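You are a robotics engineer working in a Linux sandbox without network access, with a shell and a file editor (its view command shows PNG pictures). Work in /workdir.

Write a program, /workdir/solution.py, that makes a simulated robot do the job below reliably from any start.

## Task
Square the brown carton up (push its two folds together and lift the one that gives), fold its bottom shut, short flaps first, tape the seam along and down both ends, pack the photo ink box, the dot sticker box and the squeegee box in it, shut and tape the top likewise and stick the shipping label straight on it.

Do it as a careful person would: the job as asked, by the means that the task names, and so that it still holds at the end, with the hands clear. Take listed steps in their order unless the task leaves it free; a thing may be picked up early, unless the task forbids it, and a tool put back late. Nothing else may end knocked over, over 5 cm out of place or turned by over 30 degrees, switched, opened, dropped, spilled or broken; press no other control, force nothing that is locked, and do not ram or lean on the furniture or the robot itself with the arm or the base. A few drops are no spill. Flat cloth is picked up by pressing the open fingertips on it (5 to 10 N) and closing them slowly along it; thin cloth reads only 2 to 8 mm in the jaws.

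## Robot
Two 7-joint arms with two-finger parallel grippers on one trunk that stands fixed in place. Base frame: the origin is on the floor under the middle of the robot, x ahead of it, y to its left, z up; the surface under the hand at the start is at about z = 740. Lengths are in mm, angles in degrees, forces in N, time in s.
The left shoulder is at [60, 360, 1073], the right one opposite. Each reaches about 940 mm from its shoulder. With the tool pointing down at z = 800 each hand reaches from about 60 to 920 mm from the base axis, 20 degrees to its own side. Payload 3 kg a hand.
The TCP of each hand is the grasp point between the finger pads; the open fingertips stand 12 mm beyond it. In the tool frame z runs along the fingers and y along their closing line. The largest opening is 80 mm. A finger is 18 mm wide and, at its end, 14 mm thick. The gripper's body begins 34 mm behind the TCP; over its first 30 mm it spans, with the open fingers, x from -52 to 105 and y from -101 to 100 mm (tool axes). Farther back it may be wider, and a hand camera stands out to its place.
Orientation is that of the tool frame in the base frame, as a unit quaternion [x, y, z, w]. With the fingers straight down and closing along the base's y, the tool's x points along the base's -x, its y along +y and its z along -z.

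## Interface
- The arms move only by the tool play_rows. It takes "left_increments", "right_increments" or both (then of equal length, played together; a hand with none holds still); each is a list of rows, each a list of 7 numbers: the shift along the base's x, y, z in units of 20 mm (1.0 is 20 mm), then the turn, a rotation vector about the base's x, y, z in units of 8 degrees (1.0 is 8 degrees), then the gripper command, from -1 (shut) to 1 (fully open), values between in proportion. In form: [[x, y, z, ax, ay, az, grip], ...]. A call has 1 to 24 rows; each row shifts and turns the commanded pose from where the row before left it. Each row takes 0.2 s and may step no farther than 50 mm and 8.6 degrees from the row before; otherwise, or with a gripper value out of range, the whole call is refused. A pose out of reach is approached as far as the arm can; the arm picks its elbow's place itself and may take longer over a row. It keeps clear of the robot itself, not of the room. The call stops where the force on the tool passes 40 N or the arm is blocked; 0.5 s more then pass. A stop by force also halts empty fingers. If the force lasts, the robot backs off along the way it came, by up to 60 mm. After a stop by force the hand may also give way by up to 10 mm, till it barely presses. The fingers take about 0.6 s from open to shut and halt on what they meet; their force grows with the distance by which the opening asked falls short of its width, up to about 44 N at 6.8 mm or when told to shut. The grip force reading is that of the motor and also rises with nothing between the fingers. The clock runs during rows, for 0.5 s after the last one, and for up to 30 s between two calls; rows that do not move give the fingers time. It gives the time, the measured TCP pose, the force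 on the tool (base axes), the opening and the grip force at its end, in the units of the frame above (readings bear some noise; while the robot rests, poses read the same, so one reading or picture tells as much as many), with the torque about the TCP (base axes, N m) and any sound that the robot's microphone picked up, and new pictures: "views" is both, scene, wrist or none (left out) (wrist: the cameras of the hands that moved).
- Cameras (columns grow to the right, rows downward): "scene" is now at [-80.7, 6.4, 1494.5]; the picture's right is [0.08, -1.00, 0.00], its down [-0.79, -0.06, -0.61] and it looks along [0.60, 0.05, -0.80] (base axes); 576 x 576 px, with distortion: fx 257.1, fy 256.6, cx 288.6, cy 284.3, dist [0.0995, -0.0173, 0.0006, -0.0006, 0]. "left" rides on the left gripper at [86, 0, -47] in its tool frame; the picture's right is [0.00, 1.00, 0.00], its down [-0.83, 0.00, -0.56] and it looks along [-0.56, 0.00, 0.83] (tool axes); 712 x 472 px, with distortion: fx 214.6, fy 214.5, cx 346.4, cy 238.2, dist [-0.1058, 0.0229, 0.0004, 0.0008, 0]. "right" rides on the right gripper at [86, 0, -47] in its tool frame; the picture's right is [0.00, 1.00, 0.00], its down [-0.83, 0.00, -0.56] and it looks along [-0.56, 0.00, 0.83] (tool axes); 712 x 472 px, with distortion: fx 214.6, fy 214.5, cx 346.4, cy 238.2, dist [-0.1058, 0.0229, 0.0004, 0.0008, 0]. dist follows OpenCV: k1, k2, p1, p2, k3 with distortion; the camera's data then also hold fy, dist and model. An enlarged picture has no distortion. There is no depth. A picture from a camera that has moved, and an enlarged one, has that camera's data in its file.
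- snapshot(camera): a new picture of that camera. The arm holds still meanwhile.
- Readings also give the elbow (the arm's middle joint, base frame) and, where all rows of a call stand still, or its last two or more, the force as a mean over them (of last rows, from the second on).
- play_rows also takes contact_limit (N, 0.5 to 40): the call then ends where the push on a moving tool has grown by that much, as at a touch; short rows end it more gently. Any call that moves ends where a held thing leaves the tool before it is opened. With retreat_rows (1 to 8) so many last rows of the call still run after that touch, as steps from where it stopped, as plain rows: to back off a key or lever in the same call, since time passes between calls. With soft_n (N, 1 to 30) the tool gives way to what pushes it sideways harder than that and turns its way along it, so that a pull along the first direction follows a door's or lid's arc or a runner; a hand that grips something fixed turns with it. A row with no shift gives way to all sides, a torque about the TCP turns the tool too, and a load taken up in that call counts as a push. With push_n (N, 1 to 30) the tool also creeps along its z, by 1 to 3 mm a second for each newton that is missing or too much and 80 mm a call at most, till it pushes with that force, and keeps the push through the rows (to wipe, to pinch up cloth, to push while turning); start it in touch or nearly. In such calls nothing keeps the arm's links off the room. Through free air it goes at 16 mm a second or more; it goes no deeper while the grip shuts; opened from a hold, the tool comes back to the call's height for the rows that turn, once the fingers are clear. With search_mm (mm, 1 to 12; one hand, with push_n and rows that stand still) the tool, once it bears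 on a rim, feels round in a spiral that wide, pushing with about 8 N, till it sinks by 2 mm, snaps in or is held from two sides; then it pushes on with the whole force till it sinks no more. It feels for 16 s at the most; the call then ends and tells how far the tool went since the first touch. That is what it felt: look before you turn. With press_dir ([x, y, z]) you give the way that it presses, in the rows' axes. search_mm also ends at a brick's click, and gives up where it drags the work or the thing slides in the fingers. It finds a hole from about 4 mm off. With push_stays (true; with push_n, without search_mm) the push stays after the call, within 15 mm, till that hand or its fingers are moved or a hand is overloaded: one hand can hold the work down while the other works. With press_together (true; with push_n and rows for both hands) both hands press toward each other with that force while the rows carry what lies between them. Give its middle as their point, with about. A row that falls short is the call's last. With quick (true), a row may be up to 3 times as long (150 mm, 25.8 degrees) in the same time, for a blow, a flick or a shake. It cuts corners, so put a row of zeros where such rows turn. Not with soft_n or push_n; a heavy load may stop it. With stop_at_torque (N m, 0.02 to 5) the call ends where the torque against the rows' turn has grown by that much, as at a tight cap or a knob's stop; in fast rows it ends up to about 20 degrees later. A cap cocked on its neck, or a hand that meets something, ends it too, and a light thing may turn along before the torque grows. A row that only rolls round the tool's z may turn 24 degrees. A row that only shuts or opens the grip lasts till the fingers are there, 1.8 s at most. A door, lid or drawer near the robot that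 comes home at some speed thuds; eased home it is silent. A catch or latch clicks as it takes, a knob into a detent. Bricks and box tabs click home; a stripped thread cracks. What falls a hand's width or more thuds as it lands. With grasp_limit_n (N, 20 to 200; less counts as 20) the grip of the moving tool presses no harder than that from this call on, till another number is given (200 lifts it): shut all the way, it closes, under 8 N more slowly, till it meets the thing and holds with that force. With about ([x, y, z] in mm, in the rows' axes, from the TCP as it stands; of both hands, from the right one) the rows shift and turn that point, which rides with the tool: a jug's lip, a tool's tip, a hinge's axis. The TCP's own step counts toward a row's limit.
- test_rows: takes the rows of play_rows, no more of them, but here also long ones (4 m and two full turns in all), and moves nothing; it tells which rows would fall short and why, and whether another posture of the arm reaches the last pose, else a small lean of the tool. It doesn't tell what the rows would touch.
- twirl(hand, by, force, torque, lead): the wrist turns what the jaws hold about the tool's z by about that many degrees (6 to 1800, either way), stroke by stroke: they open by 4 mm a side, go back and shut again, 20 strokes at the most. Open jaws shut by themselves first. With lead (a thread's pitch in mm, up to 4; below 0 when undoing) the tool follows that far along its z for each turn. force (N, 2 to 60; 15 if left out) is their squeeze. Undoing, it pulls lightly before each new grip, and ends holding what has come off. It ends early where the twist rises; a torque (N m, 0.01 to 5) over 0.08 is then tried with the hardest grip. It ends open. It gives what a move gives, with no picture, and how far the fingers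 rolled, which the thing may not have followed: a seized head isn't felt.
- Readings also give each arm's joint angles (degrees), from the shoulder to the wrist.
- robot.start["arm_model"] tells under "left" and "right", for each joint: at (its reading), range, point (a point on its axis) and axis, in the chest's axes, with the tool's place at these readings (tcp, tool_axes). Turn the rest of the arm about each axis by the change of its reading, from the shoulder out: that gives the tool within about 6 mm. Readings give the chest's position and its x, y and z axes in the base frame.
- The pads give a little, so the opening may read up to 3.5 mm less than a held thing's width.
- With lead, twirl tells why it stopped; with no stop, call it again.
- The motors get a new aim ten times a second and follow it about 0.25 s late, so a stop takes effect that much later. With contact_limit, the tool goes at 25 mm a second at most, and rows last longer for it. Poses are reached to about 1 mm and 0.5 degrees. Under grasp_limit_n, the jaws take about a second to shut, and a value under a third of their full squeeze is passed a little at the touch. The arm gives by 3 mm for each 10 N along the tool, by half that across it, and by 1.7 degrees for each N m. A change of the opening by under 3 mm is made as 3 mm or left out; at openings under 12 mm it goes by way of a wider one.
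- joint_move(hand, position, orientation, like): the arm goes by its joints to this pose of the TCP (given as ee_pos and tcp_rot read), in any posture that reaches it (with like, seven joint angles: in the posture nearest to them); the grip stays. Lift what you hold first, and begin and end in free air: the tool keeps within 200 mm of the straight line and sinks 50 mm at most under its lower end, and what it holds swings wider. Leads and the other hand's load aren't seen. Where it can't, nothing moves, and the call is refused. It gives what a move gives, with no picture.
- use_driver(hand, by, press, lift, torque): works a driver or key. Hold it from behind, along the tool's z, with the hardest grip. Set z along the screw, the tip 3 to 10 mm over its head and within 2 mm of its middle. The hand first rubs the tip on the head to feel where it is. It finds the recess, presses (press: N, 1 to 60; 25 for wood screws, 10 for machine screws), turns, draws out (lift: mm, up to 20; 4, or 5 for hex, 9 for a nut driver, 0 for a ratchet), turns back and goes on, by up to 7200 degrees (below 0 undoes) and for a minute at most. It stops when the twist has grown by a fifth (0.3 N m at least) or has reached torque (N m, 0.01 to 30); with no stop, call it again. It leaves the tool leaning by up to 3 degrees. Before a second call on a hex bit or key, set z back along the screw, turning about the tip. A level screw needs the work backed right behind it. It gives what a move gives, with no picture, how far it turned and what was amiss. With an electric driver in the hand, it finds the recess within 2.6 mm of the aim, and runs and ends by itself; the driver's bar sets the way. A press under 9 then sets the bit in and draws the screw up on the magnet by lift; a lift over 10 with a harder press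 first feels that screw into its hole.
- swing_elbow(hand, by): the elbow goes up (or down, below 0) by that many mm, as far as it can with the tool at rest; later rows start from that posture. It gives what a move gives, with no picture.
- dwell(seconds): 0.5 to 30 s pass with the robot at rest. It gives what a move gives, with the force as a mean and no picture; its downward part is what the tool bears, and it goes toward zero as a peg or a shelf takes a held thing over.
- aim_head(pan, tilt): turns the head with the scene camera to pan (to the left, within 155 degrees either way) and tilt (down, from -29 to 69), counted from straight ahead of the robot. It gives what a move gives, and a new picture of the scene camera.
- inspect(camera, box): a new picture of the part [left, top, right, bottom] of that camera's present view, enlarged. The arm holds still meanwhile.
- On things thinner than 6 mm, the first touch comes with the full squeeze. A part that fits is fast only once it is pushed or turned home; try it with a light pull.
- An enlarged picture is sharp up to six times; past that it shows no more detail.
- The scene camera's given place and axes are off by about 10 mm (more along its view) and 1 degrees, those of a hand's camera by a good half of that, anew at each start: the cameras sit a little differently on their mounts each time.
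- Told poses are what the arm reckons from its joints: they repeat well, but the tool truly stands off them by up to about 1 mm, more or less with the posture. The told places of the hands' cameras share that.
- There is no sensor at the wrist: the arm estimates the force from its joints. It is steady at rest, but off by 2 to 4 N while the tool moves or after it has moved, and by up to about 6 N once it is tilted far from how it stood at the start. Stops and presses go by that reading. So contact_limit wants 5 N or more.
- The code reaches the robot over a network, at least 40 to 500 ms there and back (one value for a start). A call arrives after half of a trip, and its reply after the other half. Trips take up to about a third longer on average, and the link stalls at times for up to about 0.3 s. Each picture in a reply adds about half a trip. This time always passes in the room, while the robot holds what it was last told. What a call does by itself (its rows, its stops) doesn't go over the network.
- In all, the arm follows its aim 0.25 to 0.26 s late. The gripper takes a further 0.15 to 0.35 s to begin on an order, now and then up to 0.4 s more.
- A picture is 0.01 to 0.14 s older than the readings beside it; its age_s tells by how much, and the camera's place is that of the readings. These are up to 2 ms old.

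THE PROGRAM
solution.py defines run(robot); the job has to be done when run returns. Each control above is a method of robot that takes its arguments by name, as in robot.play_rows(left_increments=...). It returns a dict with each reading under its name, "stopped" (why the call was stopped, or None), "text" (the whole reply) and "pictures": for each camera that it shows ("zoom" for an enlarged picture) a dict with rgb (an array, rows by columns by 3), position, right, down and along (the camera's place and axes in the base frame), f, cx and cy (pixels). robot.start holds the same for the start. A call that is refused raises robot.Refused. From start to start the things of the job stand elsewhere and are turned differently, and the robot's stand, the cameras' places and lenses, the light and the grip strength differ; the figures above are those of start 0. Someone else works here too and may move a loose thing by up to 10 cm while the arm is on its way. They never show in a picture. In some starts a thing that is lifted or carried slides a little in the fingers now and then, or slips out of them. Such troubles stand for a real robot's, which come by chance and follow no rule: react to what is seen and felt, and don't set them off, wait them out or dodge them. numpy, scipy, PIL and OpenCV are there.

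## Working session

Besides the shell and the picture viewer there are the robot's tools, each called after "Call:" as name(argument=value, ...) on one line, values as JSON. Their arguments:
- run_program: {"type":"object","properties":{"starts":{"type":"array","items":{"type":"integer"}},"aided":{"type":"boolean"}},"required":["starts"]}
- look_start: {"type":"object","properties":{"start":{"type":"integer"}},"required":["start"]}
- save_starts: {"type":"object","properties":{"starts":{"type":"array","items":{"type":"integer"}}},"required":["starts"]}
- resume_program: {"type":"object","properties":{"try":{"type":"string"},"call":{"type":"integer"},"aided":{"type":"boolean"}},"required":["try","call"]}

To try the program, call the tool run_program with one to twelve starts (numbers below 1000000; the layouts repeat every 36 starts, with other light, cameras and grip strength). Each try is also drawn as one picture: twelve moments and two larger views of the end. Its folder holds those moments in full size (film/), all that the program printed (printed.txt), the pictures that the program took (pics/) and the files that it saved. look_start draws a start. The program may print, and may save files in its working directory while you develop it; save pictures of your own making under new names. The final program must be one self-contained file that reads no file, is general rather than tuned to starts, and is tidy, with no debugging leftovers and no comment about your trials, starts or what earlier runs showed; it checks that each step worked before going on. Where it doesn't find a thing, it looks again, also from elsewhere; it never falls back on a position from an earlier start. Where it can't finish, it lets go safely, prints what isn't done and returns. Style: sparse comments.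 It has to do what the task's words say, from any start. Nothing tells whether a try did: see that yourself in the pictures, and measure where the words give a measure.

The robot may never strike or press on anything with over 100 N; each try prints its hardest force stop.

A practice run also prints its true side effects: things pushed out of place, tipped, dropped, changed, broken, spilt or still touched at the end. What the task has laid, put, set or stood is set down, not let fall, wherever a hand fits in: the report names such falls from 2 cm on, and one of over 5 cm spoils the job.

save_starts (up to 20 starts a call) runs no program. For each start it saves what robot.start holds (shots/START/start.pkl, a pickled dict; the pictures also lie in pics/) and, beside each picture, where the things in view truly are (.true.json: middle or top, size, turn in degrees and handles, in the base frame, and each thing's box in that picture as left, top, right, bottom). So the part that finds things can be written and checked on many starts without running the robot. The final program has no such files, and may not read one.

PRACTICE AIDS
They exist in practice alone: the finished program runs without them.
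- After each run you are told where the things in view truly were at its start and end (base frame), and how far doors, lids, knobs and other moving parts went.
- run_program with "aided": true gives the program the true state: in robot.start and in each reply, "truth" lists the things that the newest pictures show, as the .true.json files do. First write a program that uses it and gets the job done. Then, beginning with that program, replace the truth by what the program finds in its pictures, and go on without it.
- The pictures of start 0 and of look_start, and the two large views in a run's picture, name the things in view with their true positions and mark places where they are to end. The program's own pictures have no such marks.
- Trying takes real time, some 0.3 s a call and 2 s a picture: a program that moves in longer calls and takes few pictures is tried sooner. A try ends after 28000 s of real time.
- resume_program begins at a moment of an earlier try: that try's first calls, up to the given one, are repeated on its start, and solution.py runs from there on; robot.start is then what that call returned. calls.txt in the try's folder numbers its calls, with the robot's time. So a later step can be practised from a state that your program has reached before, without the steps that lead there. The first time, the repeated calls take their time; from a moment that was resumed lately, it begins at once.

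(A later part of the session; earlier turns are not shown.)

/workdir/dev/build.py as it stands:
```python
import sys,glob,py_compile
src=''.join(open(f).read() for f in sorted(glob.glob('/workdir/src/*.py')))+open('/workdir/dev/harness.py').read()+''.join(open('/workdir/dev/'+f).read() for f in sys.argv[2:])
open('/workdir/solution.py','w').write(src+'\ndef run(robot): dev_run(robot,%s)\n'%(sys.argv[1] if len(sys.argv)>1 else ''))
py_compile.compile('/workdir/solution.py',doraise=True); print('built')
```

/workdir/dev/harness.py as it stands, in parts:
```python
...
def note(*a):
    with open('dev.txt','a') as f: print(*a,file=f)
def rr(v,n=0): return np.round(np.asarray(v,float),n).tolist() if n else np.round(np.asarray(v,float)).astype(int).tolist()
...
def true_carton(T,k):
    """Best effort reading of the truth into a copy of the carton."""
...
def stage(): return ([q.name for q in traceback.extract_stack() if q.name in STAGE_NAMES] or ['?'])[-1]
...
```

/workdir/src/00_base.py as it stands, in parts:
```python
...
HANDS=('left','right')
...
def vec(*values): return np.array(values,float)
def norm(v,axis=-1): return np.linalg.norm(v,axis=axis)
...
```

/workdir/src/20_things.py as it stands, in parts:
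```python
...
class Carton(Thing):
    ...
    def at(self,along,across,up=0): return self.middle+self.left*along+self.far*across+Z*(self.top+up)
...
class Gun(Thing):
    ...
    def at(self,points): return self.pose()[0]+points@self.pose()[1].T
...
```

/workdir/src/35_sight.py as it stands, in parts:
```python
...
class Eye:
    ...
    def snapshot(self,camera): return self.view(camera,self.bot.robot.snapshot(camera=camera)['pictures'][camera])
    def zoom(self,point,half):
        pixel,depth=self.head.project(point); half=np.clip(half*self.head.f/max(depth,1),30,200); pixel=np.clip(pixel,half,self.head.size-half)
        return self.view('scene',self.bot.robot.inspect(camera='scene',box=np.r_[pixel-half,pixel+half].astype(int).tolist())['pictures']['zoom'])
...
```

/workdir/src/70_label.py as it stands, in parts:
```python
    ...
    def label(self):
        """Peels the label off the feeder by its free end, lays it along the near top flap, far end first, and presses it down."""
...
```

```bash
cd /workdir && cat dev/harness.py; cat dev/show.py; grep '^==' runs/080_start203/dev.txt; grep '^==' runs/080_start206/dev.txt; ls runs/080_start203; ls runs/080_start203/pics | tail -30
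```

```text
import json,pickle,time,copy,traceback
T00=time.time()
def note(*a):
    with open('dev.txt','a') as f: print(*a,file=f)
def rr(v,n=0): return np.round(np.asarray(v,float),n).tolist() if n else np.round(np.asarray(v,float)).astype(int).tolist()
def things(r):
    t=r.get('truth',[]); t=t['things'] if isinstance(t,dict) else t
    return {x['name']:x for x in t}
class Count:
    def __init__(s,r,n): s.r=r; s.n=n; s.start=r.start; s.Refused=r.Refused; s.truth={}; s.fresh={}
    def __getattr__(s,k):
        f=getattr(s.r,k)
        def g(**kw):
            try: x=f(**kw)
            except s.Refused as e: note(s.n,k,'REFUSED',e); raise
            s.n+=1; s.fresh.update(things(x) if x.get('pictures') else {})
            if 'left_ee_pos' in x:
                hs=[h for h in HANDS if h+'_increments' in kw or kw.get('hand')==h]
                who=[q.name+':%d'%q.lineno for q in traceback.extract_stack() if q.name in STAGE_NAMES][-1:]
                note(s.n,k[:4],'t%.0f'%x['t'],*who,*['%s%s e%s F%s M%s w%.1f q%s'%(h[0],rr(x[h+'_ee_pos']),rr(x[h+'_ee_pos']-(vec(*kw['position']) if 'position' in kw else s.bot.aim[h][0]),1),rr(x[h+'_wrist_force']),rr(x[h+'_torque'],2),x[h+'_grip_width'],rr(x[h+'_joint angles'])) for h in hs],x.get('heard',''),x['stopped'] or '')
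            return x
        return g
def true_carton(T,k):
    """Best effort reading of the truth into a copy of the carton."""
    k=copy.deepcopy(k); g=lambda n:T.get('brown carton '+n); c=T.get('brown carton')
    if g('left wall'): k.skew=g('left wall')['now']
    elif g('back wall'): k.skew=180-g('back wall')['now']
    sk=k.skew
    if c: k.yaw+=wrap(c['yaw']-k.yaw,180)
    u,v=-k.left,k.far
    if k.stance=='lying':
        if c: k.middle=on_table(c['centre'])
        return k
    sg=1 if k.stance=='inverted' else -1
    if sg<0: k.skew=180-sk
    side=75*(u*cos(k.skew)+v*sin(k.skew))+1.75*v; est=[]
    if c: est.append(on_table(c['centre'])+sg*side)
    if g('back wall'): est.append(on_table(g('back wall')['centre'])-sg*side)
    if est: k.middle=np.mean(est,0)
    end='bottom' if sg>0 else 'top'
    for i,n in enumerate(('left','right','back','front') if sg>0 else ('left','right','front','back')):
        if g('%s %s flap'%(n,end)): k.flaps[i]=g('%s %s flap'%(n,end))['now']
    return k
def say(k): return '%s %s yaw%.1f sk%.0f %s'%(k.stance[:3],rr(k.middle[:2],1),k.yaw,k.skew,rr(k.flaps))
def fill(job,L):
    job.corner=vec(*L['corner']); job.along,job.back=heading(-45),heading(45); job.carton=Carton(L['carton'],L['carton'][2])
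    for n,a in zip(SIZES,('ink','dot','squeegee','feeder')): job.blocks[n]=(Feeder if a=='feeder' else Block)(n,L[a],L[a][2])
    job.gun=Gun(job.corner+vec(622,-399,0),50); furnish(job)
def furnish(job):
    keep=table_corner; globals()['table_corner']=lambda v:(job.corner,bearing(job.along)); job.find_table(None); globals()['table_corner']=keep
def true_thing(T,x):
    if isinstance(x,Carton): return true_carton(T,x)
    x=x.like(); t=T.get('red tape gun' if isinstance(x,Gun) else 'shipping label' if isinstance(x,Label) else x.name)
    if t: x.middle=vec(*t['centre']) if isinstance(x,Label) else on_table(t['handles'][0] if isinstance(x,Gun) else t['centre']); x.yaw+=wrap(t['yaw']-x.yaw,x.PERIOD); x.tilt=t['tilt']; return x
STEPS=['drag','tidy','open_up','stand','square','fold_short','fold_long','take_gun','tape','park_gun','check_tape','flip','flare','pack_all','fold_short','slide_top','fold_long','take_gun','tape','park_gun','check_tape','label','return_gun']
FINE=set(STEPS)-{'pack_all','slide_top'}|{'pack','survey','recover','slide'}
STAGE_NAMES=FINE|{'pick','move_gun','restage','roll','stroke','set_down','let_go','tour','lay_gun','lay_strip'}
def pack_all(job):
    for name in ITEMS: job.pack(name)
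Job.pack_all=pack_all
Job.slide_top=lambda j:j.slide(j.taping_place('upright',j.carton.flaps))
def project(pic,P):
    P=np.asarray(P,float); d=P-np.array(pic['position']); w=d@np.array(pic['along'])
    x,y=d@np.array(pic['right'])/w,d@np.array(pic['down'])/w
    k1,k2=pic.get('dist',np.zeros(5))[:2]; r=x*x+y*y; g=1+k1*r+k2*r*r
    return np.stack([pic['f']*x*g+pic['cx'],pic['f']*y*g+pic['cy']],-1)
def thaw(v):
    if isinstance(v,dict) and '_c' in v: c=globals()[v['_c']]; o=c.__new__(c); o.__dict__.update(copy.deepcopy({a:b for a,b in v.items() if a!='_c'})); return o
    return {a:thaw(b) for a,b in v.items()} if isinstance(v,dict) else v
def freeze(v):
    if isinstance(v,Thing): return dict(copy.deepcopy(v.__dict__),_c=type(v).__name__)
    return {a:freeze(b) for a,b in v.items()} if isinstance(v,dict) else v
def stage(): return ([q.name for q in traceback.extract_stack() if q.name in STAGE_NAMES] or ['?'])[-1]
def versus(T,x):
    if not T or isinstance(x,HeldGun): return ''
    t=true_thing(T,x)
    if t is None: return 'no truth'
    e='err%s %.1f'%(rr(((x.middle-t.middle)@spin(t.yaw))[:2],1),wrap(x.yaw-t.yaw,180))
    return e+(' sk%.0f fl%s tilt%s'%(x.skew-t.skew,rr(x.flaps-t.flaps),T.get('brown carton',{}).get('tilt')) if isinstance(x,Carton) else ' tilt%s'%t.tilt)
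def dev_run(robot,resume=None,stop=None,then=None,only=None):
    """resume: (run folder, call number of a checkpoint); stop: (fine step, count)"""
    S=pickle.load(open('/workdir/runs/%s/step%03d.pkl'%resume,'rb')) if resume else None
    r=Count(robot,S['n'] if S else 0); G=globals()
    if S: r.start=dict(S['start'],**{a:v for a,v in (r.start if 'left_ee_pos' in r.start else r.dwell(seconds=0.5)).items() if a!='pictures'})
    start=S['start'] if S else {a:r.start[a] for a in ('arm_model','chest position','pictures')}; start['pictures']={'scene':start['pictures']['scene']}
    state=dict(top=S['top'] if S else 0,done=list(S['done']) if S else [],skip=list(S['done']) if S else [],count={})
    view0=Eye.view
    def view(s,camera,picture):
        v=view0(s,camera,picture); v.raw=picture; v.last={a:x for a,x in s.bot.last.items() if a not in('pictures','truth')}; return v
    Eye.view=view
    def dump(tag,V,guess=None):
        pickle.dump(dict(tag=tag,shots=[(v.camera,v.raw) for v in V],truth=r.fresh,guess=freeze(guess),last=V[0].last,mounts=job.eye.mounts,tones=job.eye.tones),open('look%03d.pkl'%r.n,'wb')); return V
    views0=Eye.views
    def views(s,thing,*a): r.fresh={}; return dump(stage(),views0(s,thing,*a),thing)
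    Eye.views=views; tour0=Job.tour
    def tour(s):
        r.fresh={}
        for V in tour0(s): yield dump('tour',V)
    Job.tour=tour; locate0=locate
    def located(thing,V):
        m=locate0(thing,V); x=m.thing
        note('   look',r.n,say(x) if isinstance(x,Carton) else '%s %s yaw%.1f'%(x.name,rr(x.middle[:2],1),x.yaw),'moved',rr((x.middle-thing.middle)[:2]),rr(x.yaw-thing.yaw),'| %d/%d %s'%(m.agree,m.belied,'sure' if m.sure else 'WRONG' if m.wrong else 'UNSURE'),versus(r.fresh,x)); return m
    G['locate']=located; seek0=Job.seek
    def seek(s,shapes,V):
        x=seek0(s,shapes,V); note('   seek',shapes[0].name,x and (say(x) if isinstance(x,Carton) else rr(np.r_[x.middle[:2],x.yaw,getattr(x,'size',[])]),versus(r.fresh,x))); return x
    Job.seek=seek; grip0=Job.look_at_grip
    def look_at_grip(s):
        grip0(s); p,R,_=s.bot.pose('right'); t=r.fresh.get('red tape gun'); m,A=HeldGun((p,R),s.grip).pose()
        note('   grip',rr(s.grip[0],1),'turn %.1f'%Rotation.from_matrix(s.grip[1]@Gun.GRIP[1].T).as_rotvec(degrees=True)[1],*(['true handle',rr((vec(*t['handles'][0])-m)@A,1),'centre',rr((vec(*t['centre'])-m)@A,1)] if t else []))
    Job.look_at_grip=look_at_grip
    for fn in ('shares','area_within'):
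        def logged(*a,f=G[fn],fn=fn):
            x=f(*a); x=list(x) if fn=='shares' else x; note('  ',fn,rr(x,2)); return x
        G[fn]=logged
    job=Job(r); bot=r.bot=job.bot; enter=bot.enter
    def loud(plan): plan and note('   plan %.0f'%plan.score,plan.order,*['%s:%s%.0f'%(h[0],'g' if w.glide else 'j' if h in plan.entry else '-',w.score) for h,w in plan.ways.items()]); enter(plan)
    bot.enter=loud
    if S:
        job.__dict__.update(thaw(S['job'])); job.gun_rest=job.gun_rest or job.gun_home and job.gun.like(); bot.aim=S['aim']; bot.arm['right'].load=S['load']; job.eye.tones=S['tones']; furnish(job)
        for c,m in S['mounts'].items(): job.eye.mounts[c][:]=m
    class Stop(Exception): pass
    def checkpoint():
        try: checkpoint0()
        except Exception as e: note('NO CHECKPOINT',repr(e))
    def checkpoint0():
        pickle.dump(dict(n=r.n,start=start,top=state['top'],done=state['done'],aim=bot.aim,last={a:x for a,x in bot.last.items() if a not in('pictures','truth')},load=bot.arm['right'].load,mounts=job.eye.mounts,tones=job.eye.tones,job=freeze({a:v for a,v in job.__dict__.items() if a not in FINE|{'bot','eye','steps','views'}})),open('step%03d.pkl'%r.n,'wb'))
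    def wrap_step(name):
        f=getattr(job,name)
        def g(*a):
            if name in state['skip']: state['skip'].remove(name); return
            state['skip']=[]
            if name=='recover': state['done']=[]; checkpoint()
            try: f(*a)
            except Trouble as t:
                note('   TROUBLE',r.n,name,t); print('[%d %s]'%(r.n,name),end=' '); raise
            state['done'].append(name); checkpoint(); note('==',name,*a,'call',r.n,'real %.0f'%(time.time()-T00),say(job.carton) if job.carton else '')
            if name=='survey': note('   survey',*['%s %s;'%(x.name[:6],versus(r.fresh,x)) for x in (job.carton,job.gun,*job.blocks.values())],rr(job.corner),'%.1f'%bearing(job.along))
            state['count'][name]=state['count'].get(name,0)+1
            if stop==(name,state['count'][name]): raise Stop
        setattr(job,name,g)
    for name in FINE: wrap_step(name)
    def top(i,f):
        def g(): f(); state.update(top=i+1,done=[],skip=[])
        return g
    steps=[(n,top(i,f)) for i,(n,f) in enumerate(job.steps())][state['top']:]; job.steps=lambda:steps
    G['Job']=lambda robot:job
    try: only(job) if only else main(r)
    except Stop: pass
    except Exception as e: print('CRASH',repr(e),[(q.name,q.lineno) for q in traceback.extract_tb(e.__traceback__)][1:])
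    if then: then(job)
    try:
        x=robot.snapshot(camera='scene'); T=things(x); json.dump(T,open('end.json','w'))
        robot.aim_head(pan=150,tilt=-29)
    except Exception as e: note('END',repr(e))
    print('t',bot.last['t'],'real %.0f'%(time.time()-T00))
main=run
import sys,pickle,cv2,numpy as np
# show.py run:call[:index] ... -> pics/m.png
tiles=[]
for a in sys.argv[1:]:
    run,call,*idx=a.split(':'); L=pickle.load(open('/workdir/runs/%s/look%03d.pkl'%(run,int(call)),'rb'))
    for i in ([int(x) for x in idx[0]] if idx else range(len(L['shots']))):
        c,p=L['shots'][i]; im=p['rgb'][...,::-1].copy(); im=cv2.resize(im,(int(im.shape[1]*472/im.shape[0]),472))
        cv2.putText(im,'%s %s %s %s'%(run[-3:],call,L['tag'],c),(4,16),0,0.5,(0,0,255),1); tiles.append(im)
rows=[[]]
for t in tiles:
    if sum(x.shape[1] for x in rows[-1])+t.shape[1]>1950: rows.append([])
    rows[-1].append(t)
W=max(sum(x.shape[1] for x in r) for r in rows)
cv2.imwrite('/workdir/pics/m.png',np.vstack([np.pad(np.hstack(r),((0,0),(0,W-sum(x.shape[1] for x in r)),(0,0))) for r in rows]))
== survey call 18 real 143 lyi [656.3, -192.5] yaw-48.1 sk2 [0, 0, 0, 0]
== drag call 32 real 229 lyi [611.2, -245.0] yaw-51.0 sk2 [0, 0, 0, 0]
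== tidy call 58 real 363 lyi [611.2, -245.0] yaw-51.0 sk2 [0, 0, 0, 0]
== open_up call 77 real 471 lyi [656.7, -304.4] yaw-51.2 sk34 [0, 0, 0, 0]
== stand call 95 real 561 inv [640.2, -248.1] yaw-51.5 sk40 [-1, 0, 0, 0]
== square call 112 real 665 inv [610.7, -196.3] yaw-64.4 sk90 [-3, -2, 0, 0]
== fold_short call 123 real 737 inv [612.3, -197.8] yaw-64.0 sk89 [65, 65, 0, -1]
== fold_long call 150 real 899 inv [611.6, -193.3] yaw-61.0 sk87 [90, 90, 90, 90]
== take_gun call 183 real 1107 inv [611.6, -193.3] yaw-61.0 sk87 [90, 90, 90, 90]
== tape call 209 real 1235 inv [611.6, -193.3] yaw-61.0 sk87 [90, 90, 90, 90]
== park_gun call 217 real 1265 inv [611.6, -193.3] yaw-61.0 sk87 [90, 90, 90, 90]
== check_tape call 223 real 1280 inv [622.1, -190.7] yaw-56.6 sk88 [90, 90, 88, 90]
== flip call 241 real 1334 upr [638.7, -288.9] yaw-62.9 sk92 [-2, 2, 0, 1]
== flare call 269 real 1397 upr [638.2, -288.9] yaw-59.3 sk93 [-65, -60, -60, -59]
== pack photo ink box call 298 real 1469 upr [637.9, -288.6] yaw-59.3 sk93 [-64, -60, -61, -59]
== pack dot sticker box call 329 real 1543 upr [637.7, -288.4] yaw-59.1 sk92 [-63, -59, -61, -59]
== pack squeegee box call 363 real 1609 upr [637.2, -288.0] yaw-59.2 sk92 [-63, -59, -61, -59]
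== fold_short call 375 real 1635 upr [638.4, -287.7] yaw-58.8 sk92 [65, 65, -61, -59]
== slide <<run_path>.Carton object at 0x7f06982b0280> call 389 real 1664 upr [610.4, -195.3] yaw-66.2 sk92 [65, 65, -60, -59]
== fold_long call 416 real 1732 upr [615.2, -201.6] yaw-63.8 sk92 [90, 90, 89, 87]
== take_gun call 432 real 1774 upr [615.2, -201.6] yaw-63.8 sk92 [90, 90, 89, 87]
== tape call 455 real 1849 upr [615.2, -201.6] yaw-63.8 sk92 [90, 90, 89, 87]
== park_gun call 463 real 1870 upr [615.2, -201.6] yaw-63.8 sk92 [90, 90, 89, 87]
== check_tape call 469 real 1882 upr [616.2, -202.1] yaw-63.2 sk93 [90, 90, 87, 90]
== recover call 532 real 2011 upr [612.3, -196.4] yaw-64.6 sk93 [90, 90, 84, 89]
== recover call 543 real 2033 upr [612.3, -196.4] yaw-64.6 sk93 [90, 90, 84, 88]
== recover call 554 real 2055 upr [612.4, -196.4] yaw-64.7 sk93 [90, 90, 84, 88]
== recover call 565 real 2076 upr [612.4, -196.4] yaw-64.6 sk93 [90, 90, 84, 90]
== survey call 18 real 147 lyi [576.2, -238.4] yaw-38.9 sk2 [0, 0, 0, 0]
== drag call 32 real 249 lyi [578.8, -277.6] yaw-50.6 sk2 [0, 0, 0, 0]
== tidy call 58 real 389 lyi [578.8, -277.6] yaw-50.6 sk2 [0, 0, 0, 0]
== open_up call 77 real 494 lyi [618.8, -336.6] yaw-50.7 sk44 [0, 0, 0, 0]
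== stand call 95 real 603 inv [616.7, -293.8] yaw-51.1 sk41 [0, 1, 0, 0]
== square call 113 real 744 inv [578.5, -228.7] yaw-67.9 sk89 [-2, -2, 0, 0]
== fold_short call 124 real 807 inv [578.6, -227.3] yaw-67.6 sk89 [65, 65, 0, 0]
== fold_long call 150 real 981 inv [581.9, -225.8] yaw-65.1 sk88 [90, 90, 91, 90]
== take_gun call 184 real 1145 inv [581.9, -225.8] yaw-65.1 sk88 [90, 90, 91, 90]
== tape call 209 real 1256 inv [581.9, -225.8] yaw-65.1 sk88 [90, 90, 91, 90]
== park_gun call 217 real 1282 inv [581.9, -225.8] yaw-65.1 sk88 [90, 90, 91, 90]
== check_tape call 223 real 1297 inv [583.2, -226.5] yaw-64.4 sk88 [90, 90, 90, 90]
== flip call 241 real 1345 upr [607.5, -320.3] yaw-58.8 sk92 [-1, -1, 1, 1]
== flare call 270 real 1432 upr [607.9, -320.1] yaw-55.5 sk93 [-64, -60, -62, -60]
== pack photo ink box call 299 real 1499 upr [607.2, -320.5] yaw-55.4 sk93 [-63, -60, -63, -59]
== pack dot sticker box call 329 real 1551 upr [607.5, -320.9] yaw-55.4 sk93 [-62, -60, -63, -59]
== pack squeegee box call 358 real 1608 upr [607.9, -320.7] yaw-55.4 sk93 [-61, -60, -63, -60]
== fold_short call 370 real 1637 upr [608.9, -319.4] yaw-55.1 sk92 [65, 65, -62, -60]
== slide <<run_path>.Carton object at 0x7f6ae86784b0> call 384 real 1668 upr [577.2, -229.8] yaw-69.2 sk92 [65, 65, -62, -60]
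== fold_long call 409 real 1735 upr [567.7, -233.3] yaw-63.6 sk93 [90, 90, 85, 85]
== take_gun call 426 real 1777 upr [567.7, -233.3] yaw-63.6 sk93 [90, 90, 85, 85]
== tape call 451 real 1862 upr [567.7, -233.3] yaw-63.6 sk93 [90, 90, 85, 85]
== park_gun call 459 real 1885 upr [567.7, -233.3] yaw-63.6 sk93 [90, 90, 85, 85]
== check_tape call 465 real 1896 upr [568.9, -233.2] yaw-63.3 sk94 [90, 90, 85, 85]
== slide <<run_path>.Carton object at 0x7f6ae89337e0> call 481 real 1924 upr [578.9, -244.9] yaw-64.9 sk92 [90, 90, 84, 85]
== recover call 496 real 1954 upr [580.0, -246.0] yaw-65.1 sk93 [90, 90, 82, 88]
== slide <<run_path>.Carton object at 0x7f6ae86787c0> call 512 real 1985 upr [590.3, -320.3] yaw-66.5 sk92 [90, 90, 85, 87]
== recover call 578 real 2143 upr [589.3, -316.9] yaw-66.9 sk92 [90, 90, 86, 90]
== recover call 602 real 2216 upr [589.3, -317.0] yaw-66.9 sk92 [90, 90, 84, 88]
== recover call 616 real 2254 upr [589.4, -317.0] yaw-66.9 sk92 [90, 90, 84, 88]
calls.txt
dev.txt
end.json
film
film.png
look006.pkl
look009.pkl
look012.pkl
look015.pkl
look018.pkl
look022.pkl
look026.pkl
look032.pkl
look040.pkl
look044.pkl
look058.pkl
look062.pkl
look066.pkl
look077.pkl
look084.pkl
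look095.pkl
look099.pkl
look112.pkl
look117.pkl
look123.pkl
look130.pkl
look138.pkl
look143.pkl
look150.pkl
look153.pkl
look157.pkl
look161.pkl
look169.pkl
look174.pkl
look178.pkl
look191.pkl
look223.pkl
look229.pkl
look241.pkl
look246.pkl
look257.pkl
look269.pkl
look274.pkl
look278.pkl
look282.pkl
look291.pkl
look303.pkl
look308.pkl
look312.pkl
look322.pkl
look334.pkl
look339.pkl
look343.pkl
look356.pkl
look369.pkl
look375.pkl
look380.pkl
look389.pkl
look396.pkl
look404.pkl
look409.pkl
look416.pkl
look419.pkl
look423.pkl
look427.pkl
look438.pkl
look469.pkl
look472.pkl
look476.pkl
look480.pkl
look491.pkl
look519.pkl
look522.pkl
look532.pkl
look535.pkl
look543.pkl
look546.pkl
look554.pkl
look557.pkl
look565.pkl
look568.pkl
pics
printed.txt
solution.py
step018.pkl
step032.pkl
step058.pkl
step077.pkl
step095.pkl
step112.pkl
step123.pkl
step150.pkl
step183.pkl
step209.pkl
step217.pkl
step223.pkl
step241.pkl
step269.pkl
step298.pkl
step329.pkl
step363.pkl
step375.pkl
step389.pkl
step416.pkl
step432.pkl
step455.pkl
step463.pkl
step469.pkl
step522.pkl
step532.pkl
step535.pkl
step543.pkl
step546.pkl
step554.pkl
step557.pkl
step565.pkl
608_zoom.json
608_zoom.png
609_left.json
609_left.png
610_right.json
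610_right.png
611_zoom.json
611_zoom.png
613_left.json
613_left.png
614_right.json
614_right.png
619_zoom.json
619_zoom.png
620_zoom.json
620_zoom.png
621_left.json
621_left.png
622_right.json
622_right.png
623_zoom.json
623_zoom.png
624_left.json
624_left.png
625_right.json
625_right.png
630_scene.json
630_scene.png
631_scene.json
631_scene.png
```

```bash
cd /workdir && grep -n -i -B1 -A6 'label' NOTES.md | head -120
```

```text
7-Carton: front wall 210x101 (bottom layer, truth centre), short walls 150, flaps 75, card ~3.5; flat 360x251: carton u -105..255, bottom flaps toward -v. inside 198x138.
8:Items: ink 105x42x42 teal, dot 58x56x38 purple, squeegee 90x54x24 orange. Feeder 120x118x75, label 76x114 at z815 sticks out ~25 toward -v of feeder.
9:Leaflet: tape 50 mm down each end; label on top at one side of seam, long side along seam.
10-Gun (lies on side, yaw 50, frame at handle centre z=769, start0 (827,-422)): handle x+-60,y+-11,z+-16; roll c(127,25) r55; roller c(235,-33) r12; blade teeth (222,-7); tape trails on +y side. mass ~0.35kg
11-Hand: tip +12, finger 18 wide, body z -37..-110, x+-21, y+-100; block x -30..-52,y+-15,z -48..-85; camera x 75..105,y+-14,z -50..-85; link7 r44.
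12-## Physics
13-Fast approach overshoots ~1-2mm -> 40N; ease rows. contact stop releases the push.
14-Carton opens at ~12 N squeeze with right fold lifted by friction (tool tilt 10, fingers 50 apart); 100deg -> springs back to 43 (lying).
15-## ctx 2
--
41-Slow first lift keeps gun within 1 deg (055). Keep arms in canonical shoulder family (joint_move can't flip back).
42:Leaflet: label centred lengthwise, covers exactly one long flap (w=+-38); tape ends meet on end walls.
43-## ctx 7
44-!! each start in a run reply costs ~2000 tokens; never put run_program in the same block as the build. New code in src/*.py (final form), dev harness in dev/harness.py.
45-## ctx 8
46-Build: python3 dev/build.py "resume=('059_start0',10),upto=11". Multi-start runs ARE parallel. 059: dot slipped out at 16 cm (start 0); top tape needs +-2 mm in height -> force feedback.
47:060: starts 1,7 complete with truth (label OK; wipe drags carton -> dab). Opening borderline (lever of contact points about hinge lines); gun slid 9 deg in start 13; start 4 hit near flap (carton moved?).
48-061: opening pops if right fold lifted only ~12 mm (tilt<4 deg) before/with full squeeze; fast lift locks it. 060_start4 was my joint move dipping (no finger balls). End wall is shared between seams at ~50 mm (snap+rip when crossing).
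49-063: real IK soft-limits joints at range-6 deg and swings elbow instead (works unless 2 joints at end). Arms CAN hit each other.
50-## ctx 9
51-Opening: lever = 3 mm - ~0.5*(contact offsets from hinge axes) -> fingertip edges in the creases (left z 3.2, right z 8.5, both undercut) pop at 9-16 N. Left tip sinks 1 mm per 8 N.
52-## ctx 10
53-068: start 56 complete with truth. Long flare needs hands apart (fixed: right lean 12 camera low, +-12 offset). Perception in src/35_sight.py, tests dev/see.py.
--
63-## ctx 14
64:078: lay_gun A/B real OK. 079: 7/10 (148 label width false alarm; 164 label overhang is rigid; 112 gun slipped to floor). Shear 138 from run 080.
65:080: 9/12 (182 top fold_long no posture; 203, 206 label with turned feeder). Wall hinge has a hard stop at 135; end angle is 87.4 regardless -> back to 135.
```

```bash
cd /workdir && awk '$1>=480 && $1<=523 || /look (49|5[012])/' runs/080_start203/dev.txt | cut -c1-190; echo; awk '$1>=480 && $1<=523' runs/080_start205/dev.txt | grep label | cut -c1-190 | head -5; ls runs/080_start203/film
```

```text
481 play t761 label:1302 l[587, 54, 822] e[-0.2, -0.0, -1.0] F[-1, 0, 2] M[-0.09, 0.22, -0.03] w40.0 q[3, 36, 34, 122, -113, 50, 47]  
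482 play t763 label:1302 l[584, 52, 833] e[-3.2, -1.6, 4.9] F[-8, 0, 13] M[0.16, -0.49, 0.37] w2.8 q[3, 34, 34, 123, -112, 50, 47]  
483 play t764 label:1303 l[587, 53, 838] e[3.8, 0.0, 3.2] F[7, -2, 4] M[0.17, -0.43, 0.35] w0.6 q[3, 33, 34, 123, -112, 50, 46]  
484 play t765 label:1303 l[575, 51, 846] e[-0.4, -0.3, -1.1] F[3, -2, -1] M[0.04, 0.26, 0.38] w0.3 q[3, 31, 35, 125, -110, 49, 46]  
485 play t767 label:1303 l[565, 49, 864] e[-0.2, -0.3, -0.6] F[1, 0, 0] M[-0.05, 0.08, 0.1] w0.3 q[2, 28, 36, 127, -107, 48, 45]  
486 play t769 label:1303 l[547, 45, 894] e[0.3, -0.3, -0.3] F[1, -1, 0] M[-0.16, -0.04, -0.03] w0.3 q[2, 22, 38, 130, -102, 47, 43]  
487 play t771 label:1304 l[532, 42, 992] e[-0.3, 0.1, -0.3] F[2, -2, 0] M[-0.02, 0.0, 0.36] w0.3 q[-1, 5, 41, 134, -84, 40, 30]  
488 play t774 label:1306 l[553, -158, 983] e[-0.1, -1.0, -0.5] F[0, -2, -1] M[0.08, 0.23, -0.02] w0.3 q[-9, 44, 54, 109, -72, 8, -60]  
   look 491 upr [615.9, -201.8] yaw-63.4 sk92 [90, 90, 86, 87] moved [0, 0] 0 | 261/0 sure err[-0.3, -1.1] -0.4 sk-0 fl[0, 0, -4, -3] tilt90
492 play t778 label:1307 l[571, -192, 952] e[-0.1, -0.1, -0.7] F[0, -3, 2] M[0.29, 0.0, 0.12] w0.3 q[2, 50, 44, 97, -86, 1, -47]  
493 play t780 label:1307 l[576, -203, 930] e[-0.4, -0.6, -0.3] F[0, -2, 0] M[0.08, 0.0, 0.22] w0.3 q[5, 54, 42, 93, -88, 1, -45]  
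494 play t781 label:1307 l[574, -198, 918] e[0.2, -0.4, -0.2] F[0, -5, 1] M[0.55, -0.09, 0.35] w0.3 q[6, 54, 40, 93, -94, -1, -39]  
495 play t782 label:1307 l[569, -187, 897] e[0.6, -0.9, -0.1] F[1, -2, 3] M[0.29, 0.26, 0.19] w0.3 q[5, 55, 40, 92, -107, -1, -28]  
496 play t784 label:1307 l[564, -178, 877] e[0.3, -0.7, -1.2] F[1, -4, 2] M[0.36, 0.01, 0.07] w0.3 q[6, 56, 38, 93, -106, -1, -29]  
497 play t785 label:1307 l[563, -176, 871] e[0.5, -0.9, 3.7] F[0, -4, 9] M[0.1, -0.03, 0.24] w0.4 q[7, 54, 36, 95, -95, -1, -38]  
498 play t787 label:1310 r[605, -262, 872] e[-1.0, 0.5, 0.7] F[1, 1, -2] M[-0.01, -0.18, 0.13] w30.2 q[-44, 34, 50, 120, -4, 47, -110]  
499 play t789 label:1310 r[606, -262, 859] e[-0.5, 0.4, 2.3] F[-2, 0, 2] M[-0.19, -0.23, 0.07] w30.2 q[-43, 36, 49, 120, -5, 46, -110]  
500 play t790 label:1310 r[605, -262, 872] e[-0.8, 0.4, 0.8] F[-1, 0, -3] M[-0.06, -0.09, 0.05] w30.2 q[-44, 34, 50, 120, -4, 47, -110]  
501 play t792 label:1310 r[593, -239, 873] e[-0.8, -0.6, 1.3] F[0, 1, -1] M[-0.17, -0.19, 0.11] w30.2 q[-43, 33, 52, 122, -3, 45, -109]  
502 play t794 label:1310 r[595, -243, 860] e[1.0, -4.2, 3.2] F[3, -6, 2] M[-0.2, -0.07, 0.25] w30.2 q[-42, 35, 50, 122, -4, 44, -108]  
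503 play t795 label:1311 l[563, -176, 875] e[0.3, -0.2, -0.1] F[0, -3, -1] M[0.05, -0.1, 0.02] w16.3 q[6, 54, 37, 96, -90, 0, -43]  
504 play t798 label:1311 l[545, -139, 878] e[0.5, -0.0, 0.3] F[0, -2, 1] M[0.15, -0.06, 0.04] w16.3 q[2, 50, 38, 101, -108, -1, -26]  
505 play t799 label:1311 l[508, -68, 973] e[-0.2, -0.6, 0.2] F[-1, -2, 1] M[0.33, -0.16, 0.33] w16.3 q[5, 24, 25, 117, -102, -16, -20]  
506 play t800 label:1312 r[593, -239, 872] e[-0.8, -0.3, 0.6] F[0, 0, -2] M[-0.18, -0.23, -0.01] w30.2 q[-43, 33, 52, 122, -3, 45, -108]  
507 play t802 label:1312 r[584, -219, 872] e[-0.4, -0.6, 0.6] F[0, -1, -2] M[0.17, -0.46, 0.11] w30.2 q[-42, 32, 52, 124, -2, 44, -107]  
508 play t803 label:1312 r[584, -220, 859] e[-0.2, -1.0, 2.2] F[1, 0, 3] M[-0.22, -0.06, 0.26] w30.2 q[-41, 34, 51, 124, -4, 42, -107]  
509 play t804 label:1312 r[584, -220, 872] e[-0.3, -1.0, 0.9] F[0, 1, -3] M[-0.06, -0.26, -0.07] w30.2 q[-42, 32, 52, 124, -2, 44, -107]  
510 play t806 label:1312 r[574, -199, 873] e[-0.4, 0.4, 1.2] F[0, 0, -2] M[-0.04, -0.22, 0.12] w30.2 q[-41, 32, 53, 125, -2, 42, -105]  
511 play t807 label:1312 r[574, -199, 859] e[-0.3, 0.1, 2.3] F[-1, 1, 2] M[-0.24, -0.24, 0.2] w30.2 q[-40, 33, 52, 125, -3, 41, -105]  
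512 play t809 label:1312 r[574, -200, 872] e[-0.5, -0.3, 0.6] F[0, 1, -4] M[-0.07, -0.37, -0.05] w30.2 q[-41, 32, 53, 126, -2, 42, -106]  
513 play t810 label:1312 r[564, -180, 873] e[-0.6, -0.4, 1.2] F[1, -1, -2] M[-0.04, -0.31, -0.02] w30.1 q[-40, 31, 54, 127, -1, 40, -104]  
514 play t812 label:1312 r[564, -180, 859] e[-0.6, -0.4, 2.4] F[-1, 1, 3] M[-0.19, -0.2, 0.18] w30.2 q[-39, 33, 52, 127, -3, 39, -104]  
515 play t813 label:1313 r[564, -180, 880] e[-0.8, -0.3, 0.9] F[0, 0, -4] M[-0.09, -0.18, -0.02] w30.2 q[-41, 30, 55, 127, -1, 41, -104]  
516 play t814 label:1313 r[613, -276, 971] e[-0.2, -0.4, 1.3] F[0, 2, -4] M[-0.28, -0.18, -0.04] w30.2 q[-52, 25, 58, 116, 3, 60, -112]  
   look 519 upr [612.0, -196.4] yaw-64.4 sk92 [90, 90, 85, 88] moved [-4, 5] -1 | 346/0 sure err[0.8, -0.4] 0.6 sk-0 fl[0, 0, -5, -3] tilt90
   look 522 label [579.5, -212.0] yaw25.6 moved [0, 0] 0 | 0/0 UNSURE err[-3.0, -170.1] -1.4 tilt179
523 play t818 let_go:1354 l[508, -68, 973] e[-0.1, -0.6, -0.1] F[-1, -3, 1] M[0.28, -0.09, 0.25] w16.3 q[6, 24, 25, 117, -102, -17, -20]  

480 play t838 label:1303 l[547, 66, 864] e[-0.0, -0.9, -0.4] F[0, 2, -1] M[-0.23, -0.17, -0.08] w0.3 q[6, 29, 38, 125, -88, 63, 50]  
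481 play t840 label:1303 l[531, 56, 894] e[-0.3, -0.3, -0.6] F[0, 1, -2] M[-0.11, -0.11, -0.01] w0.3 q[6, 24, 40, 126, -83, 63, 48]  
482 play t842 label:1304 l[518, 47, 993] e[-0.6, -0.5, -0.0] F[0, 0, -2] M[-0.11, -0.2, -0.13] w0.3 q[1, 10, 46, 128, -70, 62, 36]  
483 play t847 label:1306 l[547, -150, 985] e[0.1, -0.7, 1.4] F[1, 3, 1] M[-0.3, -0.14, 0.09] w0.3 q[-11, 44, 56, 110, -74, 8, -59]  
487 play t852 label:1307 l[565, -185, 953] e[0.1, -0.1, 0.6] F[0, 3, 0] M[-0.41, -0.4, -0.01] w0.3 q[1, 49, 45, 99, -89, 1, -44]  
00_0s.png
01_50s.png
02_77s.png
03_116s.png
04_174s.png
05_246s.png
06_310s.png
07_428s.png
08_589s.png
09_771s.png
10_856s.png
11_874s.png
```

```bash
cd /workdir && cat src/35_sight.py | sed -n 1,110p; ls dev
```

```text
# Against the table: log(red/green) and log(blue/green) at two ends of a line, the distance from it, and a range of log brightness.
COLOURS=dict(table=((0,0.005),(0.005,-0.02),0.06,(-1.6,0.5)),card=((0.25,-0.2),(0.35,-0.3),0.07,(-2.3,0.7)),
             tape=((0.44,-0.45),(0.6,-0.9),0.09,(-2.3,0.5)),orange=((0.55,-0.33),(0.76,-0.85),0.09,(-2,0.5)),
             red=((0.75,-0.02),(1.2,-0.1),0.22,(-2,0.5)),teal=((-0.13,0.08),(-0.9,0.12),0.08,(-2,0.7)),
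             purple=((0.24,0.3),(0.55,0.8),0.12,(-2,0.5)),white=((0.1,0.08),(0.16,0.03),0.07,(0.1,2)),
             dark=((0.04,0.17),(0.11,0.08),0.07,(-3,-0.7)))
MOUNT_SPREAD=dict(scene=vec(10,10,15,1,1,1),left=vec(6,6,8,0.6,0.6,0.6),right=vec(6,6,8,0.6,0.6,0.6))

def tones(rgb):
    logs=np.log(cv2.GaussianBlur(rgb.astype(np.float32),(0,0),0.7)+4)
    return np.dstack([logs[...,0]-logs[...,1],logs[...,2]-logs[...,1],logs.mean(2)])

def table_tone(picture):
    """The tone of the green table top, the least red of the large surfaces, which gives a camera's colour cast."""
    rgb=cv2.blur(picture['rgb'],(5,5)); x=tones(rgb)[::3,::3][rgb[::3,::3].max(2)<235]; x=x[(x[:,0]>-0.4)&(x[:,1]<0.1)&(x[:,2]>4.1)]
    tone=np.median(x[np.argsort(x[:,0])[:len(x)//30]],0)
    for _ in range(5): tone=np.median(x[norm(x[:,:2]-tone[:2])<0.04],0)
    return tone

class View:
    """An undistorted picture. The mount is the camera's shift and turn from its told place; bulk is balls that hide things."""
    def __init__(self,camera,picture,mount,tone,bulk):
        self.camera,self.mount=camera,mount; self.f,self.centre=picture['f'],vec(picture['cx'],picture['cy'])
        self.position,self.axes=vec(*picture['position']),np.column_stack([picture[k] for k in ('right','down','along')])
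        self.rgb=picture['rgb'].astype(np.float32); self.size=np.array(self.rgb.shape[1::-1]); self.maps={}
        if 'dist' in picture:
            lens=[np.array([[self.f,0,picture['cx']],[0,fy,picture['cy']],[0,0,1]]) for fy in (picture['fy'],self.f)]
            self.rgb=cv2.undistort(self.rgb,lens[0],np.array(picture['dist']),None,lens[1])
        self.tones=tones(self.rgb)-tone; light=self.tones[::3,::3,2][norm(self.tones[::3,::3,:2])<0.04]
        if len(light)>1000: self.tones[...,2]-=np.percentile(light,60)
        self.tones[(self.rgb.max(2)>250)&(self.rgb.min(2)>200),:2]=COLOURS['white'][0]
        self.open=np.ones(self.size[::-1],np.float32)
        for pixel,depth,radius in zip(*self.project(bulk[:,:3]),bulk[:,3]):
            if depth>radius+8: cv2.circle(self.open,pixel.astype(int).tolist(),int(self.f*radius/depth)+1,0,-1)
    def project(self,points,mount=None):
        mount=self.mount if mount is None else mount
        local=(points-self.position)@(self.axes@Rotation.from_rotvec(mount[3:],degrees=True).as_matrix())-mount[:3]
        return self.centre+self.f*local[...,:2]/np.maximum(local[...,2:],1),local[...,2]
    def ground(self,pixels):
        """The points of the table's plane that these pixels show."""
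        axes=self.axes@Rotation.from_rotvec(self.mount[3:],degrees=True).as_matrix(); origin=self.position+axes@self.mount[:3]
        rays=np.c_[(pixels-self.centre)/self.f,np.ones(len(pixels))]@axes.T
        return origin+rays*(TABLE-origin[2])/np.minimum(rays[:,2:],-0.01)
    def colour(self,name):
        if name not in self.maps:
            a,b,radius,(low,high)=COLOURS[name]; x=self.tones[...,:2]-np.float32(a); line=np.float32(b)-np.float32(a); light=self.tones[...,2]
            x-=np.clip(x@line/(line@line),0,1)[...,None]*line
            self.maps[name]=np.clip(1.5-np.hypot(x[...,0],x[...,1])/radius,0,1)*(light>low)*(light<high)*self.open
        return self.maps[name]
    def at(self,image,pixels):
        return cv2.remap(image,pixels.reshape(len(pixels),-1,2).astype(np.float32),None,cv2.INTER_LINEAR)
    def hulls(self,parts):
        """For each part before the camera: its colour, and the numbers (-1 where it is cut off) and pixels of the corners on its outline."""
        first=0
        for colour,corners in parts:
            depths=self.project(corners)[1]-20; front,behind=np.flatnonzero(depths>0),np.flatnonzero(depths<=0)
            if len(front):
                cuts=[corners[i]+(corners[j]-corners[i])*depths[i]/(depths[i]-depths[j]) for i in front for j in behind]
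                pixels=self.project(np.vstack([corners[front]]+cuts))[0]; hull=cv2.convexHull(pixels.astype(np.float32),returnPoints=False)[:,0]
                if len(hull)>2: yield colour,np.r_[first+front,np.full(len(cuts),-1)][hull],pixels[hull]
            first+=len(corners)
    def cover(self,hulls):
        mask=np.zeros(self.size[::-1],np.uint8)
        for _,_,pixels in hulls: cv2.fillConvexPoly(mask,np.round(pixels*8).astype(np.int32),1,shift=3)
        return mask
    def edges(self,parts,reach):
        """Seeks the edges of the parts within reach of their outline.

        Each row holds two corners, the share between them, the outward normal, the edge's offset in mm,
        how clear it is, mm to the pixel, and whether the picture belies the outline there."""
        hulls=list(self.hulls(parts)); corners=np.vstack([c for _,c in parts]); found=[np.zeros((0,9))]
        for colour in sorted({hull[0] for hull in hulls}):
            rows,walls=[],[]
            for _,numbers,pixels in (hull for hull in hulls if hull[0]==colour):
                sides=np.roll(pixels,-1,0)-pixels; normals=sides[:,::-1]*(1,-1)/norm(sides)[:,None]; walls.append((normals,(normals*pixels).sum(1)))
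                for i,j,side,normal in zip(numbers,np.roll(numbers,-1),sides,normals):
                    n=int(min(norm(side),norm(corners[i]-corners[j]))/5+0.5)*(min(i,j)>=0); rows+=[(i,j,(k+0.5)/n,*normal) for k in range(n)]
            if not rows: continue
            rows=np.array(rows); pixels,depths=self.project(between(corners,rows)); scale=depths/self.f
            across=pixels[:,None]+rows[:,None,3:]*(np.maximum(3,2.5/scale)[:,None]*(-1,1,0.07))[...,None]
            covered=np.any([(across@normals.T<levels).all(2) for normals,levels in walls],0)
            keep=(covered==(True,False,False)).all(1)&(self.at(self.open,across)>0.99).all(1)
            if not keep.any(): continue
            rows,pixels,scale,across=rows[keep],pixels[keep],scale[keep],across[keep]
            span=np.clip(reach/scale,2,45); offsets=np.arange(-int(span.max())-4,int(span.max())+5)
            line=pixels[:,None]+rows[:,None,3:]*offsets[:,None]; own=self.at(self.colour(colour),line); beyond=self.at(self.colour('table'),line)
            if colour in PAINT.values(): own=np.maximum(own,0.6*self.at(self.colour('white'),line))
            if colour in ('white','red'): beyond=self.at(self.open,line)-own
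            rgb=self.at(self.rgb,line); slope=norm(rgb[:,2:]-rgb[:,:-2])[:,2:-2]; offsets=offsets[3:-3]
            clear=(own[:,:-6]+own[:,1:-5])*(beyond[:,5:-1]+beyond[:,6:])/4
            merit=(clear*np.sqrt(slope)*np.maximum(0,1-(offsets/(span[:,None]+1))**2)**0.5)[:,1:-1]; best=merit.argmax(1)+1; n=np.arange(len(rows))
            a,b,c=(slope[n,best+k] for k in (-1,0,1)); offset=offsets[best]+np.clip((c-a)/(2*np.maximum(2*b-a-c,0.1*b+1e-6)),-1,1)
            belied=(self.at(self.colour('table'),np.stack([across[:,0],2*across[:,0]-pixels],1))>0.6).all(1)
            found.append(np.column_stack([rows,offset*scale,clear[n,best]*(clear[n,best]>0.25)*(merit.max(1)>0),scale,belied]))
        return np.vstack(found)

def between(corners,rows):
    a,b=(corners[...,rows[:,k].astype(int),:] for k in (0,1))
    return a+(b-a)*rows[:,2:3]

class Match:
    """How many outline points agree with the pictures, how many are belied, and how unsure the place and turn stay."""
    def __init__(self,thing,points,agree,belied,unsure):
        self.thing,self.agree,self.belied,self.unsure=thing,agree,belied,unsure
        self.value=agree-2*belied; self.wrong=belied>6+0.15*agree
        self.sure=not self.wrong and agree>=max(20,points/5) and unsure[:3].max()<1.5

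def fit(things,views,reaches,mounts=()):
    """Shifts the things, and these mounts, till outlines lie on edges."""
bik.py
build.py
cam.py
col.py
corners.json
ed.py
fake.py
harness.py
kin.py
layouts.json
lg.py
lib0.py
log.sh
looks.py
mk.sh
mont.py
off.py
over.py
plan.py
see.py
show.py
sim.py
t1.py
t2.py
t3.py
t4.py
tc.json
x_gun.py
x_lim.py
x_open.py
x_pry.py
z.sh
```

```bash
cd /workdir && sed -n 150,230p src/35_sight.py; cat dev/x_gun.py | head -20
```

```text
    for i in np.argsort(-scores,None)[:300]:
        other=thing.like(middle=places[i%len(places)],yaw=yaws[i//len(places)])
        if len(found)<4 and not any(norm(other.middle-x.middle)<20 and abs(wrap(other.yaw-x.yaw,thing.PERIOD))<25 for x in found): found.append(other)
    return found

def flap_angles(carton,views):
    """The angles at which the flaps cover most card and least else; those known so far, where nothing clearly speaks against them."""
    found=carton.flaps.copy()
    for i in range(2*(found[2:].max()>45),4):
        n=1+i*len(carton.plates())//4; angles=np.r_[found[i],-70:91:10]; scores=np.zeros(len(angles))
        shapes=[carton.like(flaps=np.where(np.arange(4)==i,angle,found)).parts() for angle in angles]
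        for view in views:
            merit=(view.colour('card')+0.3*view.colour('tape')-view.colour('table')-0.3*view.open)*(1-view.cover(view.hulls(shapes[0][:n]+shapes[0][n+1:])))
            scores+=[(view.project(shape[n][1].mean(0))[1]/view.f)**2*merit[view.cover(view.hulls(shape[n:n+1]))>0].sum() for shape in shapes]
        found[i]=angles[(scores-5*abs(angles-angles[0])-500*(angles!=angles[0])).argmax()]
    return found

def refine(thing,views,reach):
    match=fit([thing.like()],views,(reach,reach/2,reach/4,3))
    if isinstance(thing,Carton) and thing.stance!='lying' and match.agree>20:
        flaps=flap_angles(match.thing,views)
        if any(flaps!=match.thing.flaps):
            other=fit([match.thing.like(flaps=flaps)],views,(8,4,3))
            if other.value>match.value+15: return other
    return match

def search(thing,views,places,yaws): return max((refine(other,views,16) for other in scan(thing,views,places,yaws)),key=lambda match:match.value)

def locate(thing,views):
    """The best match at the thing's last place or, if that is in doubt, round it."""
    match=refine(thing,views,12)
    if match.sure and match.belied<=3+match.agree/25: return match
    places=thing.middle+np.array([(x,y,0) for x in range(-120,121,10) for y in range(-120,121,10)])
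    other=search(thing,views,places,thing.yaw+np.arange(-36,37,9))
    return other if other.sure and other.value>match.value else match

def table_corner(view):
    """The table's nearest corner and the direction of the edge that runs from it to the right."""
    green=cv2.morphologyEx((view.colour('table')>0.5).astype(np.uint8),cv2.MORPH_OPEN,np.ones((3,3)))
    _,patches,sizes,_=cv2.connectedComponentsWithStats(green); green*=sizes[patches,cv2.CC_STAT_AREA]>green.sum()/50
    points=view.ground(np.argwhere(green)[:,::-1]); expect(len(points)>500,'the table is not in view')
    points=points[norm(points-points[norm(points).argmin()])<620]
    yaw=wrap(cv2.minAreaRect(points[:,:2].astype(np.float32))[2]+45,90)-45
    return on_table(spin(yaw)@(np.percentile(points@spin(yaw),0.3,0)-(0,10,0))),yaw

def shares(views,points,normal,test):
    """For each view that sees most of these points of a surface, the share of them whose tone passes the test."""
    for view in views:
        pixels,depths=view.project(points); seen=(view.at(view.open,pixels)[:,0]>0.99)&(depths>50)
        if seen.mean()>0.6 and unit(view.position-points.mean(0))@normal>0.25: yield test(view.at(view.tones,pixels)[seen,0]).mean()

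def area_within(view,colour,corners):
    """Square mm of a colour that show within an outline."""
    return (view.colour(colour)*view.cover(view.hulls([(colour,corners)]))).sum()*(view.project(corners.mean(0))[1]/view.f)**2

class Eye:
    """Takes pictures, and knows each camera's colour cast and how it sits on its mount."""
    def __init__(self,bot):
        self.bot=bot; self.mounts={camera:np.zeros(6) for camera in MOUNT_SPREAD}; self.tones={}
        self.head=self.view('scene',bot.last['pictures']['scene'])
    def view(self,camera,picture):
        bot=self.bot
        if camera not in self.tones: self.tones[camera]=table_tone(picture)
        arms=[np.c_[bot.balls(h)[:15],Arm.RADII[:15]] for h in HANDS]; hands=[np.pad(hand_points(bot.pose(h)),((0,0),(0,1)),constant_values=8) for h in HANDS]
        return View(camera,picture,self.mounts[camera],self.tones[camera],np.vstack(arms+hands))
    def snapshot(self,camera): return self.view(camera,self.bot.robot.snapshot(camera=camera)['pictures'][camera])
    def zoom(self,point,half):
        pixel,depth=self.head.project(point); half=np.clip(half*self.head.f/max(depth,1),30,200); pixel=np.clip(pixel,half,self.head.size-half)
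        return self.view('scene',self.bot.robot.inspect(camera='scene',box=np.r_[pixel-half,pixel+half].astype(int).tolist())['pictures']['zoom'])
    def views(self,thing,margin=110):
        corners=np.vstack([c for _,c in thing.parts()]); low,high=corners.min(0),corners.max(0)
        return [self.zoom((low+high)/2,norm(high-low)/2+margin)]+[self.snapshot(h) for h in HANDS]
    def calibrate(self,cartons,views):
        """Fits the mounts on the flat carton, from the best of these guesses at its place."""
        results=[]
        for carton in cartons:
            for mount in self.mounts.values(): mount[:]=0
            results.append((fit([carton],views,(40,30,20,10,5),self.mounts),copy.deepcopy(self.mounts)))
        match,mounts=max(results,key=lambda result:result[0].value)
        for camera,mount in mounts.items(): self.mounts[camera][:]=mount
        return match
def truly(job,tag,name='red tape gun'):
    r=job.bot.robot; r.fresh={}
    for c in ('scene','right','left'): r.snapshot(camera=c)
    t=r.fresh.get(name)
    if t and 'gun' in name: d=vec(*t['centre'])-t['handles'][0]; note('   TRUE',tag,rr(t['handles'][0]),'dir',rr(d),'yaw',t['yaw'],'tilt',t['tilt'])
    elif t: note('   TRUE',tag,t['centre'],t['yaw'],t['tilt'])
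def f(job):
    bot=job.bot; bot.ready([ASIDE],job.ceiling)
    for along,back,yaw,pitch,z in CASES:
        note('##### case',along,back,yaw,pitch,z)
        try:
            job.take_gun(); axes=spin(yaw)@turn((0,1,0),pitch); pose=job.place(along,back)+Z*z,axes@Gun.GRIP[1],0
            bot.ready([dict(right=pose)],job.ceiling); bot.grip('right',80); job.hold_gun(None); bot.robot.dwell(seconds=2)
        except Trouble as t: note('   FAILED setup',t)
        truly(job,'dropped')
        for _ in range(4):
            try: job.recover(); break
            except Trouble as t: note('   FAILED',t)
        truly(job,'restored')
CASES=[(690,60,135,20,260),(660,100,120,0,200),(680,40,100,40,300),(650,80,150,10,220),(700,60,125,55,330)]
```

```bash
cd /workdir && cat > dev/x_label.py <<'E'
def film_label(job,first=True):
    bot=job.bot; go0=bot.go; r=bot.robot
    def go(poses,**o):
        x=go0(poses,**o); k=job.carton
        if stage()=='label' and min(norm(bot.aim[h][0]-k.at(0,-36)) for h in HANDS)<130:
            r.fresh={}; v=job.eye.zoom(k.at(0,-36),120); w=job.eye.snapshot('left'); t=r.fresh.get('shipping label'); c=true_carton(r.fresh,k)
            cv2.imwrite('lab%03d.png'%r.n,np.hstack([cv2.resize(v.raw['rgb'],(472,472)),w.raw['rgb'][:,120:592]])[...,::-1])
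            if t: d=vec(*t['centre'])-k.at(0,-36); note('   LABEL',r.n,rr((d@k.left,d@k.far,d[2]),1),t['tilt'],'carton',rr(((c.middle-k.middle)@k.left,(c.middle-k.middle)@k.far),1),rr(c.flaps))
        return x
    bot.go=go
    try: job.label()
    except Trouble as t: note('TROUBLE',t); print(t)
E
python3 dev/build.py "resume=('080_start203',469),only=film_label" x_label.py
```

```text
built
```

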